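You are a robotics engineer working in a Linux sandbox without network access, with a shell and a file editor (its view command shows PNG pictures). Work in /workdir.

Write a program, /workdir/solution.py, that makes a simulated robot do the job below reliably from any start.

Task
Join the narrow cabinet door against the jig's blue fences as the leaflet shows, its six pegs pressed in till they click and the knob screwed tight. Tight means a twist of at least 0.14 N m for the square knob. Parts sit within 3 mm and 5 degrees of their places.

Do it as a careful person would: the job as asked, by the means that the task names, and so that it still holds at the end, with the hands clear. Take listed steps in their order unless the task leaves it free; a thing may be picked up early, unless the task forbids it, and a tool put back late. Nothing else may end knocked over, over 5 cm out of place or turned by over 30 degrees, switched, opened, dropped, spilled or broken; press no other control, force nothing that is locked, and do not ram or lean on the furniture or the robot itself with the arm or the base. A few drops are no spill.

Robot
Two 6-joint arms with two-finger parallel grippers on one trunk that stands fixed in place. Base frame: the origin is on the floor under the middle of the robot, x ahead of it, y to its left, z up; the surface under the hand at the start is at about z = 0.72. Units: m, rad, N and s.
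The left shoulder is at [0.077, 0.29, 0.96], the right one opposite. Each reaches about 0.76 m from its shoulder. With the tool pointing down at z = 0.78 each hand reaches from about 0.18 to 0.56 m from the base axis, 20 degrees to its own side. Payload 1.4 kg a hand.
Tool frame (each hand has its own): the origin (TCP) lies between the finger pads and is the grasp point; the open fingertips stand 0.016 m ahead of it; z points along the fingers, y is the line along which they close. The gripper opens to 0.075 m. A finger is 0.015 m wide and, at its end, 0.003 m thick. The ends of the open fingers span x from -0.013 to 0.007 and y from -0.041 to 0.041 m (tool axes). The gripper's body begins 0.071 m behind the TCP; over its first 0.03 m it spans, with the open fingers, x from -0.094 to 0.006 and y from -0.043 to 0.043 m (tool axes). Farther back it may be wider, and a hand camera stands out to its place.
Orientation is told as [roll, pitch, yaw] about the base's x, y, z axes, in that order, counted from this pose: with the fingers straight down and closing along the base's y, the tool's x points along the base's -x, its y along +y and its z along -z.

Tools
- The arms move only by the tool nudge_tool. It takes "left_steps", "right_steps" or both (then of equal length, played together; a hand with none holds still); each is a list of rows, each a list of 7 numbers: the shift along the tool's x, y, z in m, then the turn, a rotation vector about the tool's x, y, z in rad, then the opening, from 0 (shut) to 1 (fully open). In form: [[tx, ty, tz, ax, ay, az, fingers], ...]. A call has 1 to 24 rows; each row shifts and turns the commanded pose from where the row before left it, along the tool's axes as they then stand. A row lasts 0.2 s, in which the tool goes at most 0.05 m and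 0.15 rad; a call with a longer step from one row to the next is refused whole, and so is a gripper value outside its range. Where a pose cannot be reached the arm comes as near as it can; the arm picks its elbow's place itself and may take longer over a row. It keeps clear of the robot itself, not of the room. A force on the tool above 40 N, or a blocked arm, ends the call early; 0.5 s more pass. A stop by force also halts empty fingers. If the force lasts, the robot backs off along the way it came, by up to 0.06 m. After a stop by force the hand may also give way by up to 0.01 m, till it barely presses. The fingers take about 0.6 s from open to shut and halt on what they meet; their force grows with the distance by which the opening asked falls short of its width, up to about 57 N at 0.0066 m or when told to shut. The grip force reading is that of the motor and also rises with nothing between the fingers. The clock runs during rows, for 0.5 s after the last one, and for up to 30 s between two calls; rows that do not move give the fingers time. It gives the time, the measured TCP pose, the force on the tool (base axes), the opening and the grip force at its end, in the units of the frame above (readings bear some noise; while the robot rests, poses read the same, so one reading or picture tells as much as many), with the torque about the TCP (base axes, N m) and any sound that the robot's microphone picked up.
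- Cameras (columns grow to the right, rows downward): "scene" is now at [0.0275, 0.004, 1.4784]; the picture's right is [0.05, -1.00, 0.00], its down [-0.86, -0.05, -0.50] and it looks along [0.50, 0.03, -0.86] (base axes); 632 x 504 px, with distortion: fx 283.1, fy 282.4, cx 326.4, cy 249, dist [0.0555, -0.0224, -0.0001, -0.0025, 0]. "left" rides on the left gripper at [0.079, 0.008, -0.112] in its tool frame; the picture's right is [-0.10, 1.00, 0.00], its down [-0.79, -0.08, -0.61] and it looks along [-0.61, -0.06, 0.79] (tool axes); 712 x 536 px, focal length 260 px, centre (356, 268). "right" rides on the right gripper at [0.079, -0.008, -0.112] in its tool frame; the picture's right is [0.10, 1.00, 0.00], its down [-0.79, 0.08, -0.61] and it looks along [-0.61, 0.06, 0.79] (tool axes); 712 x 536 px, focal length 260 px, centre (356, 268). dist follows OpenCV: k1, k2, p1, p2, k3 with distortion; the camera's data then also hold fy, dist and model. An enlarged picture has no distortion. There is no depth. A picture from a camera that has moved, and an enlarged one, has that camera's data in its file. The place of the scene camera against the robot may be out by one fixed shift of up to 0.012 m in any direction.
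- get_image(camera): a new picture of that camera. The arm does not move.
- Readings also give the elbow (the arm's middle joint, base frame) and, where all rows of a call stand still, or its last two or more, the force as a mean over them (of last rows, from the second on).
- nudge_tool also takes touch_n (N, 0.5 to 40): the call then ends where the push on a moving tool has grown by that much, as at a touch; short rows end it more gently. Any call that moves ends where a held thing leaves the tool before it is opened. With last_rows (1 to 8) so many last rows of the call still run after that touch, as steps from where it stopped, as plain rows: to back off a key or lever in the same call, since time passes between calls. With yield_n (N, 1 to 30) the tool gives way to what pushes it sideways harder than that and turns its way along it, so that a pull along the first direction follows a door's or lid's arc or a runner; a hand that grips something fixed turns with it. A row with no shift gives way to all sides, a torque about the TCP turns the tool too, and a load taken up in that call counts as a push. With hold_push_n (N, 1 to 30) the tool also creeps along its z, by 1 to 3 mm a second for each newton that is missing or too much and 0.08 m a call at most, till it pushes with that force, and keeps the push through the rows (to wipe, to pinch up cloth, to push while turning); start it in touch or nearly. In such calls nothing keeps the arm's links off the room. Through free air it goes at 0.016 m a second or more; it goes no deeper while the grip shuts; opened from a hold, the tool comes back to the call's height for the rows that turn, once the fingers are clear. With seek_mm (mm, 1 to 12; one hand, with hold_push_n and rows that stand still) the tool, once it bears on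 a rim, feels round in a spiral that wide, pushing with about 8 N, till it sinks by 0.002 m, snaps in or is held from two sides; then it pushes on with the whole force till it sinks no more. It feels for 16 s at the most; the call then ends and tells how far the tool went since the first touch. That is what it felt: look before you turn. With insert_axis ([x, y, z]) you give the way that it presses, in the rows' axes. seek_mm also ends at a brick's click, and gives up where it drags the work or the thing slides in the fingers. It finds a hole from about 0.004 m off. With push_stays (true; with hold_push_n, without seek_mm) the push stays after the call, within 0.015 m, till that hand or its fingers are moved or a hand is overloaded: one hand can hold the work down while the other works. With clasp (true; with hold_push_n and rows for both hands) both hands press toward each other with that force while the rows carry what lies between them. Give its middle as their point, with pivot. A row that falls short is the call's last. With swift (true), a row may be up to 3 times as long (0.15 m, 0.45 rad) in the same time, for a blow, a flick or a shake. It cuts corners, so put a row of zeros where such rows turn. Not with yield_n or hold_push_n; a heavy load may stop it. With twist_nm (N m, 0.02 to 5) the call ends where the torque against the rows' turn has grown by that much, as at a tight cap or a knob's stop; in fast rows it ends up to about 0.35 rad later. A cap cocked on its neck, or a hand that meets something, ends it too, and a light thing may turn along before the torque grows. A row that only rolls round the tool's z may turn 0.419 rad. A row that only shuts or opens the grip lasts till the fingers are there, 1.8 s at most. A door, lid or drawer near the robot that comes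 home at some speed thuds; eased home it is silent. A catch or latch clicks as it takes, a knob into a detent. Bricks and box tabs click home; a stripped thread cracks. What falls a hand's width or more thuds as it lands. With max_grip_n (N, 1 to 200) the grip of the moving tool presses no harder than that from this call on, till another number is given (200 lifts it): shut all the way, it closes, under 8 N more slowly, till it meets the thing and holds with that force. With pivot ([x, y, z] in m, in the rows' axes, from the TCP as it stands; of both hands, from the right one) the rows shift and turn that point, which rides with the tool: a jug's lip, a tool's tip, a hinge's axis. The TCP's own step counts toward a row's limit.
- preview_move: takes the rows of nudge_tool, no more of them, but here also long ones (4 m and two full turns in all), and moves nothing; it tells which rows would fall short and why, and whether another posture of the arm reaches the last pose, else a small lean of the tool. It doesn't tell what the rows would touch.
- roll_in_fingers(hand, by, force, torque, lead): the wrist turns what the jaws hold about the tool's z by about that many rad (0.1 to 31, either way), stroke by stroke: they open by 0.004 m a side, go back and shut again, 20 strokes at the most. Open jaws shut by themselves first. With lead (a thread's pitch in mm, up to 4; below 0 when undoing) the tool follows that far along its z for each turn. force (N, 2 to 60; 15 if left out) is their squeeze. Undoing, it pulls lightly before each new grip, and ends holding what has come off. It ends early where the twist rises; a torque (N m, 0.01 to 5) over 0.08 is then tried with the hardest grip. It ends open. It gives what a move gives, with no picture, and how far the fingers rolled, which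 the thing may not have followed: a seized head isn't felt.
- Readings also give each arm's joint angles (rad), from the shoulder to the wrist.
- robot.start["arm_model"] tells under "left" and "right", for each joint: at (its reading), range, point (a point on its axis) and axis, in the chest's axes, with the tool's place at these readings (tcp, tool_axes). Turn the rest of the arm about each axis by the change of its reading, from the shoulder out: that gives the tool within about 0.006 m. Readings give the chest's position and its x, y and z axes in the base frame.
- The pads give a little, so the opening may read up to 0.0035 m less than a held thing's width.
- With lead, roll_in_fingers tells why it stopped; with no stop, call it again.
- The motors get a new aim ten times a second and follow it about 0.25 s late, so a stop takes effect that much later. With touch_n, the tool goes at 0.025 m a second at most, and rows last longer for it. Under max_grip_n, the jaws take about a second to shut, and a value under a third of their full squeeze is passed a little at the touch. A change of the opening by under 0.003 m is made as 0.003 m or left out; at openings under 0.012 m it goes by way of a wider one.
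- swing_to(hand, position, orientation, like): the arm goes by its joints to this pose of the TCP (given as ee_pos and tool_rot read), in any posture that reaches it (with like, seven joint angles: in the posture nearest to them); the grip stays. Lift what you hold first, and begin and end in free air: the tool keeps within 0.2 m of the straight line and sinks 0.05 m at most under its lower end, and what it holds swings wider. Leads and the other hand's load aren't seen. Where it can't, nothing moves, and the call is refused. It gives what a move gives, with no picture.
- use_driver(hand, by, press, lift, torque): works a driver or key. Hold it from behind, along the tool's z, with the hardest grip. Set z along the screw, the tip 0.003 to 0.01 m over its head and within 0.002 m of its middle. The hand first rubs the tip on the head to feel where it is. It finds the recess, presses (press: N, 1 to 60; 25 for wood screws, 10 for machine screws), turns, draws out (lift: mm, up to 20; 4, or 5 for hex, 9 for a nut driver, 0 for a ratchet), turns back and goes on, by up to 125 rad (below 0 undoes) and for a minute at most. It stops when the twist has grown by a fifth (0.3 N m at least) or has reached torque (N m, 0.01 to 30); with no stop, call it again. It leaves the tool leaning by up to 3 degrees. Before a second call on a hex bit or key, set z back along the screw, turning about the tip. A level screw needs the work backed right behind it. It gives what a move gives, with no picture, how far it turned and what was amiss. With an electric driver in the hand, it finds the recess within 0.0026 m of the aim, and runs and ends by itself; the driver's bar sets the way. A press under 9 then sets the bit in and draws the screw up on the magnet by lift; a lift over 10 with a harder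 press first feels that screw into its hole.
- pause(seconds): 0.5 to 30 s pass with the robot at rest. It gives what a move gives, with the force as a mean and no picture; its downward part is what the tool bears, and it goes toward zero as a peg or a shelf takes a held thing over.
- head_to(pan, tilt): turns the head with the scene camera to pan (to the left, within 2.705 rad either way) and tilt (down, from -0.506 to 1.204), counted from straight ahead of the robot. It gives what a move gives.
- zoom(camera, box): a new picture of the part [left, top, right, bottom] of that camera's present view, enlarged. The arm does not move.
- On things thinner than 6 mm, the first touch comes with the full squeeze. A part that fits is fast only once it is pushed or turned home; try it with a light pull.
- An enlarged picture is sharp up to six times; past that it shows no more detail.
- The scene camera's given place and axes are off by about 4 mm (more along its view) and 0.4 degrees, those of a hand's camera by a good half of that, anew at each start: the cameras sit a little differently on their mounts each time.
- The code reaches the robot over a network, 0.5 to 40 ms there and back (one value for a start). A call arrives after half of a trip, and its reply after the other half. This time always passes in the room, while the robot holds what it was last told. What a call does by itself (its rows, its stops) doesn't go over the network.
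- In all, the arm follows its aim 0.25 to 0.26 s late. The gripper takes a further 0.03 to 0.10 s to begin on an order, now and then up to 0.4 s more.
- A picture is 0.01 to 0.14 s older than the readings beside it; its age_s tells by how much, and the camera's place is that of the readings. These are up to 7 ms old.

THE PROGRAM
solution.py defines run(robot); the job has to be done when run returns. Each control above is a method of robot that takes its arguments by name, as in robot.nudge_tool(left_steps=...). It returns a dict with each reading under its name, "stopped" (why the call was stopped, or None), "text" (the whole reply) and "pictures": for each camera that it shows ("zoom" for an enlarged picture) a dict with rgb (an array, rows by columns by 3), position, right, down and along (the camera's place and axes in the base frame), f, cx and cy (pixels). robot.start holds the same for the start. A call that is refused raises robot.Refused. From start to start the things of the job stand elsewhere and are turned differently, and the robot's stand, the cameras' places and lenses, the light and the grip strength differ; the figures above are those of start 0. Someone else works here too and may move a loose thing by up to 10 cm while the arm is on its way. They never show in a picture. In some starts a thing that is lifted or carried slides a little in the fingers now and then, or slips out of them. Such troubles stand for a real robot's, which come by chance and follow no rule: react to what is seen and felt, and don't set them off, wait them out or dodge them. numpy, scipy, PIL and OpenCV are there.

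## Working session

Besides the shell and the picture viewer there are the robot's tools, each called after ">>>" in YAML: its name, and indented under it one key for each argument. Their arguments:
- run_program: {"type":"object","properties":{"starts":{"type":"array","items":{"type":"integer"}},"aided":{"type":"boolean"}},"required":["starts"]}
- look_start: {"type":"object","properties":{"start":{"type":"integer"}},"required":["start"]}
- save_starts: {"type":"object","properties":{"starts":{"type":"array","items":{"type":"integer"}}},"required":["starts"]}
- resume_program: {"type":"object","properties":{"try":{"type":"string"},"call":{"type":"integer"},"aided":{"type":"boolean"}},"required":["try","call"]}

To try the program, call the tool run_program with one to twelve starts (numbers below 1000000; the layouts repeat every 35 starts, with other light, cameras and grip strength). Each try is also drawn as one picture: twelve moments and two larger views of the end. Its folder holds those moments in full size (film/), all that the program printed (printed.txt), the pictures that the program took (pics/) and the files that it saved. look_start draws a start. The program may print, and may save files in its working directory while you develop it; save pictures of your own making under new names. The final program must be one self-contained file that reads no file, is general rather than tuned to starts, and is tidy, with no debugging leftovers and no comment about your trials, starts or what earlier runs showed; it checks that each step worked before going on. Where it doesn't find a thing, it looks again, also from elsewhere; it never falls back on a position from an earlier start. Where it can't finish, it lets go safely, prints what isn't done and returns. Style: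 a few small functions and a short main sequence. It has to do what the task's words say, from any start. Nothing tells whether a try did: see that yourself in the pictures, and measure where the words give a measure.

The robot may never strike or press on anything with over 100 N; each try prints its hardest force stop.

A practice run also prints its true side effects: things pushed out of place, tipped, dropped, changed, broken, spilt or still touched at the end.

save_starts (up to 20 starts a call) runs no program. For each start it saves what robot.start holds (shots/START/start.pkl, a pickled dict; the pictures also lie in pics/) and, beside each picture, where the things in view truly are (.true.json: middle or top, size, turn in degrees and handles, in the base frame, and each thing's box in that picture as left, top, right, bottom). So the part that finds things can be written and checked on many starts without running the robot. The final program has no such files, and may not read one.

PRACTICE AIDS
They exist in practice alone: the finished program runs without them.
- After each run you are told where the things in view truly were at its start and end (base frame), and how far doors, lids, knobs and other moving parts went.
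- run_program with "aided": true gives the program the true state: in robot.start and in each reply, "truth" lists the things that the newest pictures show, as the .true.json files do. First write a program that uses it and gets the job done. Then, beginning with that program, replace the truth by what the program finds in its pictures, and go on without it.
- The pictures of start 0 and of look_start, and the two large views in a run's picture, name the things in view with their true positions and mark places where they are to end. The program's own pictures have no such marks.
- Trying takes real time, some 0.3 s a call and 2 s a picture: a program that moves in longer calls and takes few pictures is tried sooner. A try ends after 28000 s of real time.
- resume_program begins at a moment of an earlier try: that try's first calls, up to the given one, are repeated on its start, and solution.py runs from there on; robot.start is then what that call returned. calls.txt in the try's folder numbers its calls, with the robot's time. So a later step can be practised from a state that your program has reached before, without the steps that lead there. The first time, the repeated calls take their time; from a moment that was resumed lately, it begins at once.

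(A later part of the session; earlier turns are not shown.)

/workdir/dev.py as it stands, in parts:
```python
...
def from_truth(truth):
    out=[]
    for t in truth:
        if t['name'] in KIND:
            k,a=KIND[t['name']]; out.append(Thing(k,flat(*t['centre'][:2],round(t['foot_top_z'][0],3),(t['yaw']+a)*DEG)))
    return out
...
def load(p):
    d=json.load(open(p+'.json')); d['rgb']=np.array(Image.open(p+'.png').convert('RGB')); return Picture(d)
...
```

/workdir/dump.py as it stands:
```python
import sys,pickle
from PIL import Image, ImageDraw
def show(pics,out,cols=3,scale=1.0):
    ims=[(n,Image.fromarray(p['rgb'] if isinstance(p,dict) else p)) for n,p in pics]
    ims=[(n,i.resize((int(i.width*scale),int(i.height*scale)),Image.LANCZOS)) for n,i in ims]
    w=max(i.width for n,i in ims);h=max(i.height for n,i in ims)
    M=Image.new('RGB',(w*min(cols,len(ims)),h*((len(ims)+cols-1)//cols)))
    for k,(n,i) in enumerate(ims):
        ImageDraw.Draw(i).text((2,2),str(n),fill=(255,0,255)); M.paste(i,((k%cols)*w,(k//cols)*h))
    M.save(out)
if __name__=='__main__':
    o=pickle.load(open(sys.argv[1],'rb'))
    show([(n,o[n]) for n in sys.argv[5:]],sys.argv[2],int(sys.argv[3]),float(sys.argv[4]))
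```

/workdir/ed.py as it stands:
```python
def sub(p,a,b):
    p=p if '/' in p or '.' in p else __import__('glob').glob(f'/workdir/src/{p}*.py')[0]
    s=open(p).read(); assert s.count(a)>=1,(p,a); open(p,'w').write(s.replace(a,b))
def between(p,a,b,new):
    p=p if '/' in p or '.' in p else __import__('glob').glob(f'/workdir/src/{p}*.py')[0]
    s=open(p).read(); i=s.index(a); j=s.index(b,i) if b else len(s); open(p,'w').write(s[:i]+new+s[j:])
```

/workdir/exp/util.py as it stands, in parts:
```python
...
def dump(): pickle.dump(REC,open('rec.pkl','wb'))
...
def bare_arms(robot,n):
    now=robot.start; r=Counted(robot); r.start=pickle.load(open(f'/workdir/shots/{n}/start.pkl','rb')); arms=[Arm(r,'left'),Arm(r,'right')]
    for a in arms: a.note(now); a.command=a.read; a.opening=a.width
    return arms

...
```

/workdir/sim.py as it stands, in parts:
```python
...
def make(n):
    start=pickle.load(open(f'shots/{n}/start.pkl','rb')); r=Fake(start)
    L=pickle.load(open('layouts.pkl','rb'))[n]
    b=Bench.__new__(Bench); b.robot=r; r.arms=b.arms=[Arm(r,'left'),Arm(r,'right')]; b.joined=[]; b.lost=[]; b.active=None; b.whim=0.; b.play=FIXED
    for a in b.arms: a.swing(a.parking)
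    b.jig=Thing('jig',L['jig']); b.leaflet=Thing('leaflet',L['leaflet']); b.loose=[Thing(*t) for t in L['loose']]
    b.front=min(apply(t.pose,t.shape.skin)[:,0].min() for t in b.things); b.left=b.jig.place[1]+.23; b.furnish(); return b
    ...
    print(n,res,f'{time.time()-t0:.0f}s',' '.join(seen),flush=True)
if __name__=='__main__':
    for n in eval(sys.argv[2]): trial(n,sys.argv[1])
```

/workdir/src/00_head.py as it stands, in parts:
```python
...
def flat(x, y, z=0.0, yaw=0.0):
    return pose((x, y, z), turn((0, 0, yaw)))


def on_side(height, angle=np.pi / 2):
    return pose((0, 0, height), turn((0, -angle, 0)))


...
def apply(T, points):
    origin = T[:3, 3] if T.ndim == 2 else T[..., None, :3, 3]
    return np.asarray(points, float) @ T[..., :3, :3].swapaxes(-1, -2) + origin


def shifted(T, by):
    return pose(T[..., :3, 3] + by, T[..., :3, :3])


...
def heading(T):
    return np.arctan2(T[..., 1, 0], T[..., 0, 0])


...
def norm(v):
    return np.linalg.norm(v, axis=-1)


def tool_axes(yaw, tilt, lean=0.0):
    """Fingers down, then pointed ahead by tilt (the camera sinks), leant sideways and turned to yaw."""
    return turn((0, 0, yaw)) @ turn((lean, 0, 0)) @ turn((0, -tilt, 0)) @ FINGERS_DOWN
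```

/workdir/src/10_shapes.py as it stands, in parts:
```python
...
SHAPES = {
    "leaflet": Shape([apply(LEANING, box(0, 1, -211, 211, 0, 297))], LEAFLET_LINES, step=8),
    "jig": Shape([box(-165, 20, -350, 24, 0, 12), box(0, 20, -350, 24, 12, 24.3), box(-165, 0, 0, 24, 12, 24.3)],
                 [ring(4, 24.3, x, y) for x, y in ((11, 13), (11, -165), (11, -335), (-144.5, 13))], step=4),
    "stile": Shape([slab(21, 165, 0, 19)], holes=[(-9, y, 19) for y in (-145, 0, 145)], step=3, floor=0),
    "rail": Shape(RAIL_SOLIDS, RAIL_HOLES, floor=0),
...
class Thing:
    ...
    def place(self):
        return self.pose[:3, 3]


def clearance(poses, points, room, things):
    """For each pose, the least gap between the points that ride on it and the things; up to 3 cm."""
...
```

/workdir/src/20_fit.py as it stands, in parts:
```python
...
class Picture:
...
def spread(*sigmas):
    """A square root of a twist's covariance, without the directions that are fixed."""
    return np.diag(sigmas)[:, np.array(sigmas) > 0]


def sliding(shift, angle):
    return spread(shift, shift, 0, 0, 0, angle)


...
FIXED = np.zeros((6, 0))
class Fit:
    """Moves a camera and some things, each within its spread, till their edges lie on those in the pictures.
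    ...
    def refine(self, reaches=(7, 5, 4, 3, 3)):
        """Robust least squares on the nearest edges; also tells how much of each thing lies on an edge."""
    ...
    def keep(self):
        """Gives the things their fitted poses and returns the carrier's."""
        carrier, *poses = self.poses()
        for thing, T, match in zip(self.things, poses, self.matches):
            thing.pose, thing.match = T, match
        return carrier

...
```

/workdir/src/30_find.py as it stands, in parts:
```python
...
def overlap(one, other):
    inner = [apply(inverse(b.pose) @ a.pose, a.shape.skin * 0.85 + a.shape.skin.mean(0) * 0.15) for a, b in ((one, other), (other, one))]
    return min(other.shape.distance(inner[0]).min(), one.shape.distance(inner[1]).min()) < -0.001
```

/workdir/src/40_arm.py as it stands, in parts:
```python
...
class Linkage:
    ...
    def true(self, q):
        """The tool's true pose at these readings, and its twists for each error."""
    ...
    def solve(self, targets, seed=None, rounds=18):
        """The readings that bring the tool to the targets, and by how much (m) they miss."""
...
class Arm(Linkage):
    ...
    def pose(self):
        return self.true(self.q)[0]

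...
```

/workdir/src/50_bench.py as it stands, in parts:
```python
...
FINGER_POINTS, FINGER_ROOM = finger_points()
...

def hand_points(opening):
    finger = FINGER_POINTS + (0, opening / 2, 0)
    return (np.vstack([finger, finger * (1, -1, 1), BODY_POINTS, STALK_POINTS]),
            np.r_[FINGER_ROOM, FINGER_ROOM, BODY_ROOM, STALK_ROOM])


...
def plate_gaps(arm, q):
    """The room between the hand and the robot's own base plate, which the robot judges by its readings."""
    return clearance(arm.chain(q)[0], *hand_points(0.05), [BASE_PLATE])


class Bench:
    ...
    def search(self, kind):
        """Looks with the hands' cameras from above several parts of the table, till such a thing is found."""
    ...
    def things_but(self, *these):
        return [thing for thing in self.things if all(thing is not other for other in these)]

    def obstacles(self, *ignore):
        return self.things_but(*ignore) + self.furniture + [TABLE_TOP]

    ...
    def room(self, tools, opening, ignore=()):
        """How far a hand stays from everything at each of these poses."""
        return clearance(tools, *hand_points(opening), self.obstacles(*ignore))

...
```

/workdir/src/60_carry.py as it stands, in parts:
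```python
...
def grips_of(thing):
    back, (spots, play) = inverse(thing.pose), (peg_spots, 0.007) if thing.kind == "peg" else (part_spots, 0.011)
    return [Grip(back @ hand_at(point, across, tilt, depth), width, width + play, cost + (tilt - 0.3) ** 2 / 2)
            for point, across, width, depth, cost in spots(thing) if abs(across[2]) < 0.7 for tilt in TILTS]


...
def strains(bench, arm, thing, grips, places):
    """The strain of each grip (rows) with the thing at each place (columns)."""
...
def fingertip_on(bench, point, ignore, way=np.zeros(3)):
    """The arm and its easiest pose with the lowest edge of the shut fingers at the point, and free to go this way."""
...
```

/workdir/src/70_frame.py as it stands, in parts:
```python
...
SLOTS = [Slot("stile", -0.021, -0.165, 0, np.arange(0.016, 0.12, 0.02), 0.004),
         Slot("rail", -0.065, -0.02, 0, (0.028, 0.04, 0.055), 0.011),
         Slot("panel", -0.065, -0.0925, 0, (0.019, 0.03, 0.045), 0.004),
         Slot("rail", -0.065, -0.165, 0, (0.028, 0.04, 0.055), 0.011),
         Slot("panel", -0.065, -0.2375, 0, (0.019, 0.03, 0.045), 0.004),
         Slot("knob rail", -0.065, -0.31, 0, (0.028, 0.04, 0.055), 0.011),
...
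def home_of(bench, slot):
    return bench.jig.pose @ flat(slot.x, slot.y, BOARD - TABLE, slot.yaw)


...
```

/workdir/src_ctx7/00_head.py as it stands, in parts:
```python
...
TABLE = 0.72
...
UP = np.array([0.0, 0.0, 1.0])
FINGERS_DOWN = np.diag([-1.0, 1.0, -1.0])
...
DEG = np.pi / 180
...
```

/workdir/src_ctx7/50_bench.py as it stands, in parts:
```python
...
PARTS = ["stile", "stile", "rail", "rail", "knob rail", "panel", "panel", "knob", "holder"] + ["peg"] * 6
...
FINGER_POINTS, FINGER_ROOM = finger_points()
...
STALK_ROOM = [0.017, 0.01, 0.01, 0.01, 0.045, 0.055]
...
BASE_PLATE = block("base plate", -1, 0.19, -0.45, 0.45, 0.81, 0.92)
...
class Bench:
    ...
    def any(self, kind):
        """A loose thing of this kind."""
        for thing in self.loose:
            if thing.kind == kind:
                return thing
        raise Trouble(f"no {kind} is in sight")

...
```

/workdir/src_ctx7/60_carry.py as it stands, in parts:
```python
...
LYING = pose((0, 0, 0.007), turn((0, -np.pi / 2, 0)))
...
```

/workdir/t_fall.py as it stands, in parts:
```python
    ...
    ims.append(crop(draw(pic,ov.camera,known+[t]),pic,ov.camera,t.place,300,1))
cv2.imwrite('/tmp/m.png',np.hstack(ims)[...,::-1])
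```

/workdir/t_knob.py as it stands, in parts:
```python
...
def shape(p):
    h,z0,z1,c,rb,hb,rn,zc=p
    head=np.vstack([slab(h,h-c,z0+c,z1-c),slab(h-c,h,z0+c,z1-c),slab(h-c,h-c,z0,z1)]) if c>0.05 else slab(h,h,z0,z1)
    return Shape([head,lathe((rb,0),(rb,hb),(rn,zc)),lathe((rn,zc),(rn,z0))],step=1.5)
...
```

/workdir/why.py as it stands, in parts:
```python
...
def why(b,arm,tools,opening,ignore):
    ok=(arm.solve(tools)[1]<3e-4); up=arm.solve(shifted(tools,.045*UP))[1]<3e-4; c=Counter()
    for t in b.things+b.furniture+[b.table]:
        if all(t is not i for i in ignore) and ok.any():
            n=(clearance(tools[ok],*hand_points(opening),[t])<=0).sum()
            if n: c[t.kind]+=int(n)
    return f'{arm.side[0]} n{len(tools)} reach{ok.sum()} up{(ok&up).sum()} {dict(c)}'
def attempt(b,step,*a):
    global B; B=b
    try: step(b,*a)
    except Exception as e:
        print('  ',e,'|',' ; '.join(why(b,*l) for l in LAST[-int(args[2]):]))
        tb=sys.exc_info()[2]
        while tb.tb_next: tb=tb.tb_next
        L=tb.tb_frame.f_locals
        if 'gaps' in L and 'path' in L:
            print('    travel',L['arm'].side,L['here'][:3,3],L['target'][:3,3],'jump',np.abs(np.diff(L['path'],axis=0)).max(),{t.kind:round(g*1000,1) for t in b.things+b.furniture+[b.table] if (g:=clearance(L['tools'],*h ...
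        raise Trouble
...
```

```bash
cd /workdir; cat > /tmp/w.py <<'EOF'
import sys; args=sys.argv[1:]; sys.argv=sys.argv[:1]
exec(open('sim.py').read().replace("__name__=='__main__'","False"))
for n in eval(args[0]):
    b=make(n)
    for slot in SLOTS:
        p=next(t for t in b.loose if t.kind==slot.kind); b.loose.remove(p); b.joined.append(p); p.pose=home_of(b,slot)
    arm=b.arms[1]
    for t in b.loose:
        if t.kind!='peg': continue
        g=grips_of(t); c=np.min([strains(b,a,t,g,t.pose[None])[:,0] for a in b.arms],0)
        if c.min()<np.inf: continue
        tools=t.pose@np.array([x.hold for x in g]); ok=arm.solve(tools)[1]<3e-4; up=arm.solve(shifted(tools,.045*UP))[1]<3e-4
        cc=Counter()
        for o in b.obstacles(t):
            if (ok&up).any(): cc[o.kind]+=int((clearance(tools[ok&up],*hand_points(.025),[o])<=0).sum())
        print(n,t.place.round(3),'dist %.3f'%norm((t.place-arm.pivots[0])[:2]),'axis',t.pose[:3,2].round(2),'reach',ok.sum(),(ok&up).sum(),{k:v for k,v in cc.items() if v})
EOF
python /tmp/w.py "range(35)"
```

```text
0 [ 0.61 -0.1   0.73] dist 0.583 axis [-0.63 -0.78  0.  ] reach 48 48 {'jig': 11, 'stile': 14, 'panel': 4, 'knob rail': 5, 'holder': 39, 'peg': 15, 'table': 2}
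3 [ 0.45 -0.16  0.73] dist 0.412 axis [ 0.19 -0.98  0.  ] reach 164 162 {'jig': 18, 'stile': 29, 'panel': 11, 'knob rail': 20, 'holder': 162, 'peg': 15, 'table': 8}
6 [ 0.5  -0.12  0.73] dist 0.476 axis [-0.26  0.97  0.  ] reach 138 137 {'jig': 137, 'stile': 58, 'knob rail': 2, 'holder': 9, 'peg': 4, 'table': 5}
10 [ 0.74 -0.2   0.73] dist 0.684 axis [ 1.   -0.05  0.  ] reach 7 7 {'peg': 1, 'leaflet': 6}
13 [ 0.66 -0.22  0.73] dist 0.603 axis [0.24 0.97 0.  ] reach 28 27 {'jig': 26, 'stile': 13, 'panel': 4, 'knob rail': 3, 'holder': 27}
16 [ 0.38 -0.22  0.73] dist 0.333 axis [-1.   -0.09  0.  ] reach 162 158 {'jig': 5, 'stile': 8, 'knob rail': 2, 'peg': 10, 'holder': 158, 'table': 8}
18 [ 0.74 -0.11  0.73] dist 0.707 axis [-0.29 -0.96  0.  ] reach 1 1 {'holder': 1, 'leaflet': 1}
19 [ 0.46 -0.15  0.73] dist 0.430 axis [ 0.99 -0.16  0.  ] reach 143 141 {'jig': 141, 'stile': 141, 'panel': 1, 'knob rail': 123, 'holder': 12, 'peg': 12, 'table': 6}
21 [ 0.58 -0.15  0.73] dist 0.542 axis [-0.07  1.    0.  ] reach 81 79 {'jig': 10, 'stile': 21, 'panel': 8, 'knob rail': 15, 'peg': 13, 'holder': 79, 'table': 4}
22 [ 0.5  -0.22  0.73] dist 0.443 axis [ 0.29 -0.96  0.  ] reach 155 154 {'jig': 154, 'stile': 75, 'panel': 5, 'knob rail': 4, 'holder': 8, 'peg': 4, 'table': 8}
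22 [ 0.65 -0.24  0.73] dist 0.593 axis [-0.96 -0.29  0.  ] reach 42 42 {'jig': 42, 'stile': 12, 'panel': 5, 'knob rail': 5, 'holder': 8, 'peg': 2, 'table': 1}
25 [ 0.55 -0.07  0.73] dist 0.539 axis [ 0.28 -0.96  0.  ] reach 71 66 {'jig': 66, 'stile': 26, 'knob rail': 33, 'holder': 9, 'peg': 3, 'table': 2}
26 [ 0.51 -0.18  0.73] dist 0.468 axis [-0.31  0.95  0.  ] reach 143 141 {'jig': 141, 'stile': 63, 'panel': 1, 'knob rail': 15, 'holder': 14, 'peg': 11, 'table': 6}
28 [ 0.62 -0.17  0.73] dist 0.576 axis [-0.02  1.    0.  ] reach 46 45 {'jig': 45, 'stile': 46, 'panel': 6, 'knob rail': 9, 'holder': 9, 'table': 2}
29 [ 0.43 -0.1   0.73] dist 0.420 axis [-0.82 -0.57  0.  ] reach 133 130 {'jig': 130, 'stile': 137, 'rail': 2, 'panel': 132, 'knob rail': 54, 'holder': 16, 'peg': 13, 'table': 5}
32 [ 0.46 -0.18  0.73] dist 0.413 axis [-0.99  0.1   0.  ] reach 144 140 {'jig': 140, 'stile': 36, 'panel': 10, 'knob rail': 48, 'holder': 8, 'peg': 18, 'table': 5}
```

```bash
cd /workdir; cat mk_layouts.py; cat > /tmp/w.py <<'EOF'
import sys; args=sys.argv[1:]; sys.argv=sys.argv[:1]
exec(open('sim.py').read().replace("__name__=='__main__'","False"))
ims=[]
for n in eval(args[0]):
    b=make(n)
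    for slot in SLOTS:
        p=next(t for t in b.loose if t.kind==slot.kind); b.loose.remove(p); b.joined.append(p); p.pose=home_of(b,slot)
    for t in b.loose:
        if t.kind!='peg': continue
        g=grips_of(t); c=np.min([strains(b,a,t,g,t.pose[None])[:,0] for a in b.arms],0)
        if c.min()<np.inf: continue
        print(n,{o.kind:round(g*1000,1) for o in b.obstacles(t) if o.kind!='table' and (g:=clearance(t.pose[None],t.shape.skin,0.,[o])[0])<.02})
        im=np.full((240,240,3),255,np.uint8); f=lambda p:np.c_[120-(p[:,1]-t.place[1])*2000,120-(p[:,0]-t.place[0])*2000].astype(np.int32)
        for o in b.furniture[:1]+b.things:
            for s in o.shape.solids: cv2.polylines(im,[cv2.convexHull(f(apply(o.pose,s)))],True,(0,0,200) if o is t else (0,0,0))
        cv2.putText(im,str(n),(5,15),0,.5,(200,0,0)); im[:,-1]=im[-1]=128; ims.append(im)
while len(ims)%6: ims.append(ims[0]*0)
cv2.imwrite('/tmp/m.png',np.vstack([np.hstack(ims[i:i+6]) for i in range(0,len(ims),6)]))
EOF
python /tmp/w.py "range(35)"
```

```text
from dev import *
rng=np.random.default_rng(0); out={}
for n in range(35):
    seen=[]
    fs=glob.glob(f'shots/{n}/pics/*.true.json'); lists=[json.load(open(f)) for f in fs]
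    lists=[d if isinstance(d,list) else d.get('things',d) for d in lists]
    if n<12: lists.append(pickle.load(open(f'runs/004_start{n}/out.pkl','rb'))[0]['truth'])
    for d in lists:
        for t in d:
            if 'centre' in t and not any(t['name']==s['name'] and norm(np.subtract(t['centre'],s['centre']))<.004 for s in seen): seen.append(t)
    things=from_truth(seen)
    for t in things: t.pose[2,3]=TABLE
    st=[t for t in things if t.kind=='stile']; first=max(st,key=lambda t:t.place[0])
    jig=flat(round((first.place[0]+.21)/.05-.5)*.05+.025,round((first.place[1]+.165)/.05-.5)*.05+.025,TABLE)
    jig[1,3]={1:.275,15:.275,28:.175,21:.275,18:.275}.get(n,jig[1,3])
    for t in seen:
        if t['name']=='walnut peg':
            c=np.array(t['centre'])
            T=pose(c+.006*UP) if t['tilt']<45 else pose(c-.006*UP,FINGERS_DOWN) if t['tilt']>135 else flat(*c[:2],TABLE,t['yaw']*DEG+np.pi*rng.integers(2))@LYING@pose((0,0,.006))
            things.append(Thing('peg',T))
    lf=[t for t in seen if t['name']=='leaflet']
    leaf=flat(*lf[0]['centre'][:2],TABLE,(lf[0]['yaw']+90)*DEG)@flat(-.095,0) if lf else jig@flat(.1,-.16)
    miss=list((Counter(PARTS)-Counter(t.kind for t in things)).elements())
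    for k in miss:
        for _ in range(999):
            side=1 if k in('rail','knob rail','knob') else -1
            T=flat(jig[0,3]+rng.uniform(-.25,0),jig[1,3]-.165+side*rng.uniform(.23,.36),TABLE,rng.uniform(0,7))@(LYING if k=='peg' else np.eye(4))
            if clearance(T[None],SHAPES[k].skin,0,things+[Thing('jig',jig)])[0]>.015: things.append(Thing(k,T)); break
    print(n,jig[:2,3],(first.place-jig[:3,3])[:2].round(3),miss,end=' ; ')
    out[n]=dict(jig=jig,leaflet=leaf,loose=[(t.kind,t.pose) for t in things])
pickle.dump(out,open('layouts.pkl','wb'))
0 {'jig': np.float64(8.6), 'holder': np.float64(9.4), 'peg': np.float64(18.1)}
3 {'jig': np.float64(17.9), 'holder': np.float64(-1.4)}
6 {'jig': np.float64(-5.4), 'stile': np.float64(14.6)}
10 {}
13 {'jig': np.float64(5.5), 'holder': np.float64(-2.4)}
16 {'holder': np.float64(-8.8)}
18 {'leaflet': np.float64(4.2)}
19 {'jig': np.float64(-5.9), 'knob rail': np.float64(4.4), 'stile': np.float64(-2.0)}
21 {'holder': np.float64(-8.8)}
22 {'jig': np.float64(-5.9), 'stile': np.float64(2.4)}
22 {'jig': np.float64(3.7)}
25 {'jig': np.float64(-5.9), 'knob rail': np.float64(3.4), 'stile': np.float64(5.0), 'holder': np.float64(19.9)}
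26 {'jig': np.float64(-3.5), 'knob rail': np.float64(19.5), 'stile': np.float64(16.5)}
28 {'jig': np.float64(-5.9), 'stile': np.float64(8.0)}
29 {'jig': np.float64(-5.9), 'panel': np.float64(2.0), 'knob rail': np.float64(11.0), 'stile': np.float64(-2.0)}
32 {'jig': np.float64(0.1), 'peg': np.float64(9.5)}
```

View /tmp/m.png

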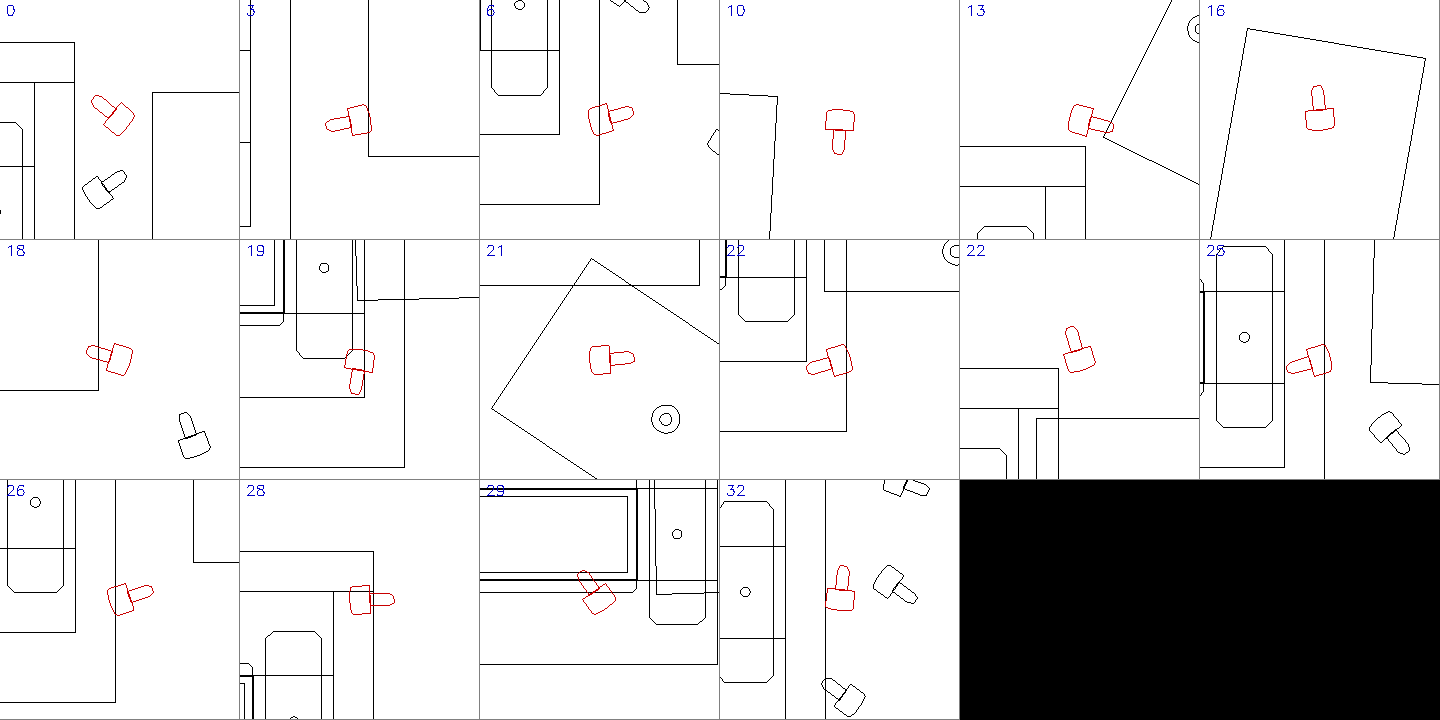

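```bash
cd /workdir; cat dev.py; cat > mk_layouts.py <<'EOF'
from dev import *
rng=np.random.default_rng(0); out={}; LYING=on_side(.007)
old=pickle.load(open('layouts.pkl','rb'))
for n in range(35):
    seen=[]
    fs=glob.glob(f'shots/{n}/pics/*.true.json'); lists=[json.load(open(f)) for f in fs]
    lists=[d if isinstance(d,list) else d.get('things',d) for d in lists]
    if n<12: lists.append(pickle.load(open(f'runs/004_start{n}/out.pkl','rb'))[0]['truth'])
    for d in lists:
        for t in d:
            if 'centre' in t and not any(t['name']==s['name'] and norm(np.subtract(t['centre'],s['centre']))<.004 for s in seen): seen.append(t)
    things=from_truth(seen)
    for t in things: t.pose[2,3]=TABLE
    d=dict(pickle.load(open(f'shots/{n}/start.pkl','rb'))['pictures']['scene'])
    K=np.array([[d['f'],0,d['cx']],[0,d.get('fy',d['f']),d['cy']],[0,0,1]]); K2=np.array([[d['f']*2,0,d['cx']*2],[0,d['f']*2,d['cy']*2],[0,0,1]])
    mx,my=cv2.initUndistortRectifyMap(K,np.array(d['dist']),None,K2,(1264,1008),cv2.CV_32FC1)
    d.update(rgb=cv2.remap(d['rgb'],mx,my,cv2.INTER_CUBIC),f=d['f']*2,cx=d['cx']*2,cy=d['cy']*2); pic=Picture(d)
    cam=Fit([pic],pic.told,np.eye(4),spread(.006,.006,.006,.006,.006,.006),[(t,FIXED) for t in things]).search().refine().keep()
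    j0=old[n]['jig']
    fits=[Fit([pic],cam,np.eye(4),FIXED,[(Thing('jig',shifted(j0,(dx,dy,0))),sliding(.002,.003))]).refine() for dx in (-.05,0,.05) for dy in (-.1,-.05,0,.05,.1)]
    f=max(fits,key=lambda f:f.matches[0]); jig=f.starts[1]
    for t in seen:
        if t['name']=='walnut peg':
            c=np.array(t['centre'])
            T=pose(c+.006*UP) if t['tilt']<45 else pose(c-.006*UP,FINGERS_DOWN) if t['tilt']>135 else flat(*c[:2],TABLE,t['yaw']*DEG+np.pi*rng.integers(2))@LYING@pose((0,0,.006))
            things.append(Thing('peg',T))
    lf=[t for t in seen if t['name']=='leaflet']
    leaf=flat(*lf[0]['centre'][:2],TABLE,(lf[0]['yaw']+90)*DEG)@flat(-.095,0) if lf else jig@flat(.1,-.16)
    miss=list((Counter(PARTS)-Counter(t.kind for t in things)).elements())
    for k in miss:
        for _ in range(999):
            side=1 if k in('rail','knob rail','knob') else -1
            T=flat(jig[0,3]+rng.uniform(-.25,0),jig[1,3]-.165+side*rng.uniform(.23,.36),TABLE,rng.uniform(0,7))@(LYING if k=='peg' else np.eye(4))
            if clearance(T[None],SHAPES[k].skin,0,things+[Thing('jig',jig)])[0]>.02 and not any(overlap(Thing(k,T),o) for o in things): things.append(Thing(k,T)); break
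    print(n,jig[:2,3].round(3),(jig-j0)[:2,3].round(2) if norm(jig-j0).max()>.01 else '','%.2f'%f.matches[0],Counter(miss).most_common() or '',end=' ; ')
    out[n]=dict(jig=jig,leaflet=leaf,loose=[(t.kind,t.pose) for t in things])
pickle.dump(out,open('layouts.pkl','wb'))
EOF
cp layouts.pkl layouts_old.pkl; python mk_layouts.py
```

```text
import glob,pickle,sys,time,os
import numpy as np
np.set_printoptions(precision=2,suppress=True,linewidth=200)
for f in sorted(glob.glob('/workdir/src/[0-8]*.py')): exec(compile(open(f).read(),f,'exec'))
from dump import show
def overlay(fit,k=0):
    pic=fit.pictures[k]; im=pic.rgb.copy(); u=fit.project(pic,fit.visible())[0]
    for w in u: cv2.circle(im,(int(w[0]*16),int(w[1]*16)),12,(255,0,0),-1,cv2.LINE_AA,4)
    return im
KIND={'door stile':('stile',90),'door rail':('rail',90),'knob rail':('knob rail',90),'raised panel':('panel',90),'square knob':('knob',0),'peg holder':('holder',90)}
def from_truth(truth):
    out=[]
    for t in truth:
        if t['name'] in KIND:
            k,a=KIND[t['name']]; out.append(Thing(k,flat(*t['centre'][:2],round(t['foot_top_z'][0],3),(t['yaw']+a)*DEG)))
    return out
def read_pose(r,h): return pose(r[h+'_ee_pos'],Rotation.from_euler('xyz',r[h+'_tool_rot']).as_matrix()@FINGERS_DOWN)
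def draw(pic,cam,things,im=None,col=(255,0,0)):
    im=pic.rgb.copy() if im is None else im
    for t in things:
        f=Fit([pic],cam,np.eye(4),FIXED,[(t,FIXED)]); u=f.project(pic,f.visible())[0]
        for w in u: cv2.circle(im,(int(w[0]*16),int(w[1]*16)),10,col,-1,cv2.LINE_AA,4)
        c=pic.pixels(cam,t.place); cv2.putText(im,f'{t.kind} {t.match:.2f}',(int(c[0]),int(c[1])),0,0.45,(255,255,0),1)
    return im
def debug(*a): pass
import json
from PIL import Image
def load(p):
    d=json.load(open(p+'.json')); d['rgb']=np.array(Image.open(p+'.png').convert('RGB')); return Picture(d)
def load_raw(p):
    d=json.load(open(p+'.json')); d['rgb']=np.array(Image.open(p+'.png').convert('RGB')); return d
def surveys(run):
    """all head mosaics of a run"""
    fs=sorted(glob.glob(f'/workdir/runs/{run}/pics/*.png'),key=lambda f:int(os.path.basename(f).split('_')[0])); out=[]
    for i,f in enumerate(fs):
        if f.endswith('scene.png') and len(fs)>i+6 and all(g.endswith('zoom.png') for g in fs[i+1:i+7]): out.append(mosaic([load_raw(g[:-4]) for g in fs[i+1:i+7]]))
    return out
def mosaic_at(run,last):
    fs=[glob.glob(f'/workdir/runs/{run}/pics/{k:03d}_zoom.png')[0][:-4] for k in range(last-5,last+1)]
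    return mosaic([load_raw(f) for f in fs])
def crop(im,pic,cam,place,r=110,scale=2):
    c=pic.pixels(cam,place).astype(int); p=np.pad(im,((r,r),(r,r),(0,0))); return cv2.resize(p[c[1]:c[1]+2*r,c[0]:c[0]+2*r],None,fx=scale,fy=scale,interpolation=cv2.INTER_CUBIC)
0 [0.62 0.28]  0.66  ; 1 [0.57 0.28]  0.56 [('holder', 1)] ; 2 [0.57 0.17] [0.   0.05] 0.62  ; 3 [0.53 0.23]  0.59  ; 4 [0.57 0.28]  0.80 [('holder', 1), ('peg', 1)] ; 5 [0.53 0.17]  0.49  ; 6 [0.62 0.23]  0.54 [('peg', 1)] ; 7 [0.57 0.12]  0.82  ; 8 [0.57 0.28]  0.53  ; 9 [0.57 0.12]  0.57 [('peg', 1)] ; 10 [0.57 0.23]  0.58  ; 11 [0.47 0.23]  0.67  ; 12 [0.53 0.23]  0.54  ; 13 [0.62 0.17] [0.   0.05] 0.48  ; 14 [0.53 0.33]  0.78  ; 15 [0.62 0.28]  0.61 [('knob rail', 1), ('holder', 1), ('peg', 1)] ; 16 [0.57 0.23]  0.48 [('holder', 1)] ; 17 [0.47 0.23]  0.59  ; 18 [0.62 0.28]  0.64  ; 19 [0.57 0.23] [0.   0.05] 0.59  ; 20 [0.62 0.28]  0.93  ; 21 [0.57 0.28]  0.80 [('holder', 1)] ; 22 [0.62 0.17] [0.   0.05] 0.57  ; 23 [0.57 0.23]  0.60  ; 24 [0.62 0.28]  0.63 [('peg', 1)] ; 25 [0.62 0.33] [0.   0.05] 0.67  ; 26 [0.62 0.17]  0.63  ; 27 [0.53 0.12]  0.66  ; 28 [0.57 0.12] [-0.05 -0.05] 0.57  ; 29 [0.53 0.28] [0.  0.1] 0.62  ; 30 [0.57 0.23]  0.66 [('holder', 1)] ; 31 [0.53 0.28]  0.84  ; 32 [0.53 0.17]  0.74  ; 33 [0.62 0.17]  0.60 [('peg', 3), ('holder', 1)] ; 34 [0.62 0.23]  0.60 [('holder', 1)] ; 
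```

```bash
cd /workdir; sed -i 's/b.things+b.furniture+\[b.table\]/b.obstacles()/g; s/def attempt(b,step,\*a):/def attempt(b,step):/; s/try: step(b,\*a)/try: step(b)/' why.py; sed -i "/if 'gaps' in L and/,+1d" why.py; W=250 python why.py f "[10,11,17,29]" 2 2>&1 | cut -c1-400; grep -h "missing" runs/041_*/log.txt | cut -c1-120
```

```text
   the knob rail can't be taken | l n672 reach180 up179 {'knob': 32, 'chest': 148} ; r n672 reach0 up0 {}
10 FAIL  9s | L30 l22 r22 | L10 l22 l22 | L40 l22 l22 | L30 l22 l22 | R20 r22 r22 |
   the stile can't be taken | l n3360 reach1569 up1527 {'jig': 8, 'peg': 1} ; r n3360 reach1351 up1304 {'jig': 1, 'peg': 4}
11 FAIL  17s | L20 l22 r22 | L-28 L10 l22 l10 | R20 l22 l22 | DRAWN L-28 R20 l22 l10 | R10 r22 r22 | L20 r22 r10 |
   no fingertip gets there | r n156 reach106 up103 {} ; r n156 reach106 up103 {'panel': 4, 'rail': 2}
17 FAIL  11s | L0 l22 r22 | L0 l22 l10 | R20 l22 l22 | DRAWN L10 l22 l10 | L40 r22 r22 | L20 r22 r10 |
   there is no free way | r n56 reach0 up0 {} ; r n56 reach0 up0 {}
29 FAIL  3s | L20 l22 r22 |
[10] missing [] front 0.262 left 0.509 jig [0.57 0.28 0.72]
[10] missing [] front 0.241 left 0.459 jig [0.57 0.23 0.72]
[10] missing [] front 0.296 left 0.411 jig [0.62 0.18 0.72]
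[10] missing [] front 0.251 left 0.411 jig [0.57 0.18 0.72]
[10] missing [] front 0.199 left 0.461 jig [0.52 0.23 0.72]
[10] missing [] front 0.262 left 0.507 jig [0.57 0.27 0.72]
[10] missing [] front 0.197 left 0.404 jig [0.52 0.17 0.72]
[10] missing [] front 0.303 left 0.461 jig [0.62 0.23 0.72]
[10] missing [] front 0.260 left 0.506 jig [0.58 0.27 0.72]
[10] missing [] front 0.230 left 0.359 jig [0.57 0.13 0.72]
```

View /tmp/m.png

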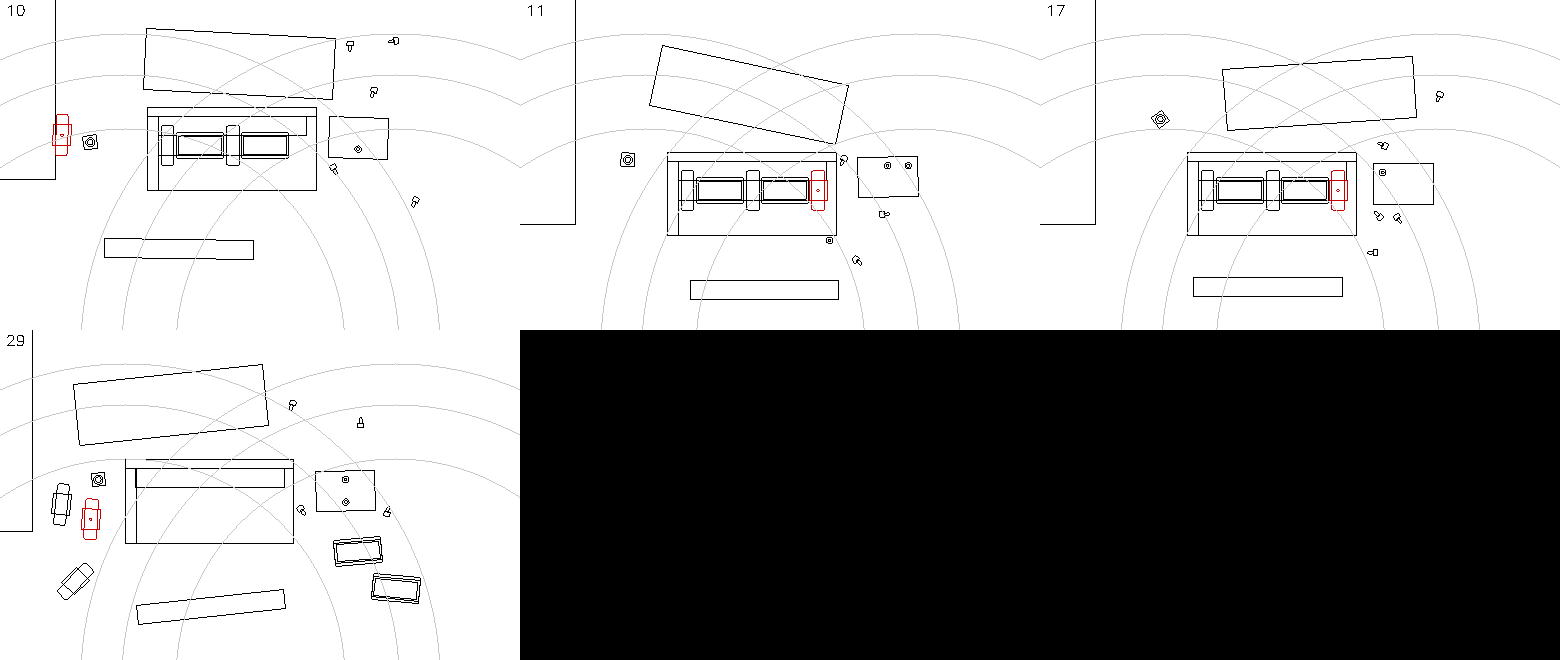

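```bash
cd /workdir; cat > /tmp/w.py <<'EOF'
import sys; args=sys.argv[1:]; sys.argv=sys.argv[:1]
exec(open('sim.py').read().replace("__name__=='__main__'","False"))
for n in eval(args[0]):
    b=make(n)
    for slot in SLOTS[:6]:
        p=max((t for t in b.loose if t.kind==slot.kind),key=lambda t:t.place[0]); b.loose.remove(p); b.joined.append(p); p.pose=home_of(b,slot)
    t=b.any('stile'); print(n,t.place,heading(t.pose)/DEG)
    g=[x for x in grips_of(t) if x.cost<10]
    for dx in (0,.02,.03,.04,.055,.08):
        print(dx,[strains(b,a,t,g,shifted(t.pose,(dx,0,0))[None]).min().round(1) for a in b.arms],clearance(shifted(t.pose,(dx,0,0))[None],t.shape.skin,0.,b.things_but(t)))
    for way in ((.055,0,0),(.04,.04,0)):
      try:
        arm,tool=fingertip_on(b,apply(t.pose,(.004,.007,.019)),[t],np.array(way)); print(arm.side,np.arcsin(-tool[2,0])/DEG)
      except Trouble as e: print(e)
EOF
python /tmp/w.py "[11,17]"
```

```text
11 [0.19 0.03 0.72] 180.0
0 [np.float64(inf), np.float64(inf)] [0.03]
0.02 [np.float64(inf), np.float64(inf)] [0.03]
0.03 [np.float64(inf), np.float64(inf)] [0.03]
0.04 [np.float64(inf), np.float64(inf)] [0.03]
0.055 [np.float64(inf), np.float64(inf)] [0.03]
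0.08 [np.float64(0.6), np.float64(0.6)] [0.]
no fingertip gets there
no fingertip gets there
17 [0.2  0.07 0.72] 180.0
0 [np.float64(inf), np.float64(inf)] [0.03]
0.02 [np.float64(inf), np.float64(inf)] [0.03]
0.03 [np.float64(inf), np.float64(inf)] [0.03]
0.04 [np.float64(inf), np.float64(inf)] [0.03]
0.055 [np.float64(4.4), np.float64(4.4)] [0.03]
0.08 [np.float64(0.7), np.float64(0.7)] [0.01]
no fingertip gets there
no fingertip gets there
```

```bash
cd /workdir; python - <<'EOF'
exec(open('ed.py').read())
sub('50','''def hand_points(opening):
    finger''','''def hand_points(opening, body_room=BODY_ROOM):
    finger''')
sub('50','np.r_[FINGER_ROOM, FINGER_ROOM, BODY_ROOM, STALK_ROOM]','np.r_[FINGER_ROOM, FINGER_ROOM, body_room, STALK_ROOM]')
sub('50','*hand_points(0.05), [BASE_PLATE])','*hand_points(0.05, BODY_ROOM.clip(max=0.003)), [BASE_PLATE])')
EOF
python /tmp/w.py "[11,17]"; sed -n '/^def make/,/^def trial/p' sim.py >/dev/null; cat t_find.py | head -30
```

```text
11 [0.19 0.03 0.72] 180.0
0 [np.float64(inf), np.float64(inf)] [0.03]
0.02 [np.float64(inf), np.float64(inf)] [0.03]
0.03 [np.float64(inf), np.float64(inf)] [0.03]
0.04 [np.float64(inf), np.float64(inf)] [0.03]
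0.055 [np.float64(inf), np.float64(inf)] [0.03]
0.08 [np.float64(0.6), np.float64(0.6)] [0.]
no fingertip gets there
no fingertip gets there
17 [0.2  0.07 0.72] 180.0
0 [np.float64(inf), np.float64(inf)] [0.03]
0.02 [np.float64(inf), np.float64(inf)] [0.03]
0.03 [np.float64(inf), np.float64(inf)] [0.03]
0.04 [np.float64(inf), np.float64(inf)] [0.03]
0.055 [np.float64(4.4), np.float64(4.4)] [0.03]
0.08 [np.float64(0.7), np.float64(0.7)] [0.01]
no fingertip gets there
no fingertip gets there
from dev import *
W=['stile']*2+['rail']*2+['knob rail']+['panel']*2+['holder','knob']
for st in map(int,sys.argv[1:]):
    o=pickle.load(open(f'runs/004_start{st}/out.pkl','rb'))
    t0=time.time(); pic=mosaic([r['pictures']['zoom'] for r in o[1:]]); ov=Overview(pic,pic.told,[TRUNK])
    jig=ov.find_jig(); lf=ov.find_leaflet(jig); t1=time.time(); ov=Overview(pic,ov.camera,[TRUNK,lf])
    parts=ov.find_parts(W,[jig])
    tr=from_truth(o[0]['truth']); s=''
    for t in tr:
        c=[p for p in parts if p.kind==t.kind and norm(p.place-t.place)<0.03]
        per={'stile':2*np.pi,'knob':np.pi/2}.get(t.kind,np.pi)
        s+=f'|{t.kind} '+(f'{c[0].match:.2f} {(c[0].place-t.place)[0]*1000:.0f},{(c[0].place-t.place)[1]*1000:.0f},{wrap(heading(c[0].pose)-heading(t.pose),per)/DEG:.0f}' if c else 'MISS')
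    print(st,f'{t1-t0:.1f} {time.time()-t1:.1f}s leaf {lf.match:.2f}',np.round((lf.place-jig.place)[:2]*1000),round(heading(lf.pose)/DEG),len(parts),s)
    cv2.imwrite(f'tmp/s{st}.png',draw(pic,ov.camera,parts+[jig,lf])[...,::-1])
```

```bash
cd /workdir; cat >> /tmp/w.py <<'EOF'
    fingers=hand_points(0.0)[0][:2*len(FINGER_POINTS)]; point=apply(t.pose,(.004,.007,.019)); arm=b.arms[0]
    for yaw in (-90,-60,-30,0):
      row=[]
      for tilt in (-45,-37.5,-30,-20):
        A=tool_axes(yaw*DEG,tilt*DEG); spots=fingers@A.T; T=pose(point-spots[spots[:,2]<spots[:,2].min()+.0003].mean(0),A)
        q,miss=arm.solve(T); qa,ma=arm.solve(shifted(T,.045*UP))
        row.append('%4.0f %4.0f %4.0f %4.0f |'%(max(miss,ma)*1000,b.room(T[None],0.,[t])[0]*1000,plate_gaps(arm,q[None])[0]*1000,plate_gaps(arm,qa[None])[0]*1000))
      print(yaw,*row)
EOF
python /tmp/w.py "[11,17]" | grep '|'; grep -n "BASE_PLATE =" src_ctx7/50_bench.py; grep -n -A14 "^def fingertip_on" src_ctx7/60_carry.py
```

```text
-90   13    5  -63  -65 |    0   19  -61  -52 |    0   19  -61  -52 |    0   19  -57  -52 |
-60   20    5  -15  -37 |    3   16  -17  -35 |    0   19  -27  -39 |    0   19  -41  -45 |
-30    6   -7    3  -11 |    0   10  -13  -13 |    0   19  -30  -16 |    0   19  -48  -23 |
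0    0   -7    7    3 |    0   10  -11    1 |    0   19  -31   -2 |    0   19  -48   -7 |
-90    0    5  -53  -53 |    0   19  -53  -52 |    0   19  -53  -48 |    0   19  -53  -52 |
-60    7    5   -2  -26 |    0   10   -9  -26 |    0   19  -19  -31 |    0   19  -33  -37 |
-30    0   -7   11   -4 |    0   10   -5   -6 |    0   19  -22  -10 |    0   19  -45  -16 |
0    0   -7   15    5 |    0   10   -3    1 |    0   19  -23    1 |    0   19  -48   -3 |
47:BASE_PLATE = block("base plate", -1, 0.19, -0.45, 0.45, 0.81, 0.92)
171:def fingertip_on(bench, point, ignore, way=np.zeros(3)):
172-    """The arm and its easiest pose with the lowest edge of the shut fingers at the point, and free to go this way."""
173-    fingers, tools, costs = hand_points(0.0)[0][:2 * len(FINGER_POINTS)], [], []
174-    for yaw, tilt in itertools.product(np.arange(-90, 91, 15) * DEG, np.arange(-37.5, 46, 7.5) * DEG):
175-        spots = fingers @ tool_axes(yaw, tilt).T
176-        tools.append(pose(point - spots[spots[:, 2] < spots[:, 2].min() + 0.0003].mean(0), tool_axes(yaw, tilt)))
177-        costs.append(2 * abs(tilt))
178-    costs = np.array([sum(strain(bench, arm, shifted(np.array(tools), by), 0.0, ignore) for by in (0 * way, way)) / 2
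179-                      + costs + 2 * (arm is not bench.active) for arm in bench.arms])
180-    if costs.min() == np.inf:
181-        raise Trouble("no fingertip gets there")
182-    side, best = np.unravel_index(costs.argmin(), costs.shape)
183-    return bench.arms[side], tools[best]
184-
185-
```

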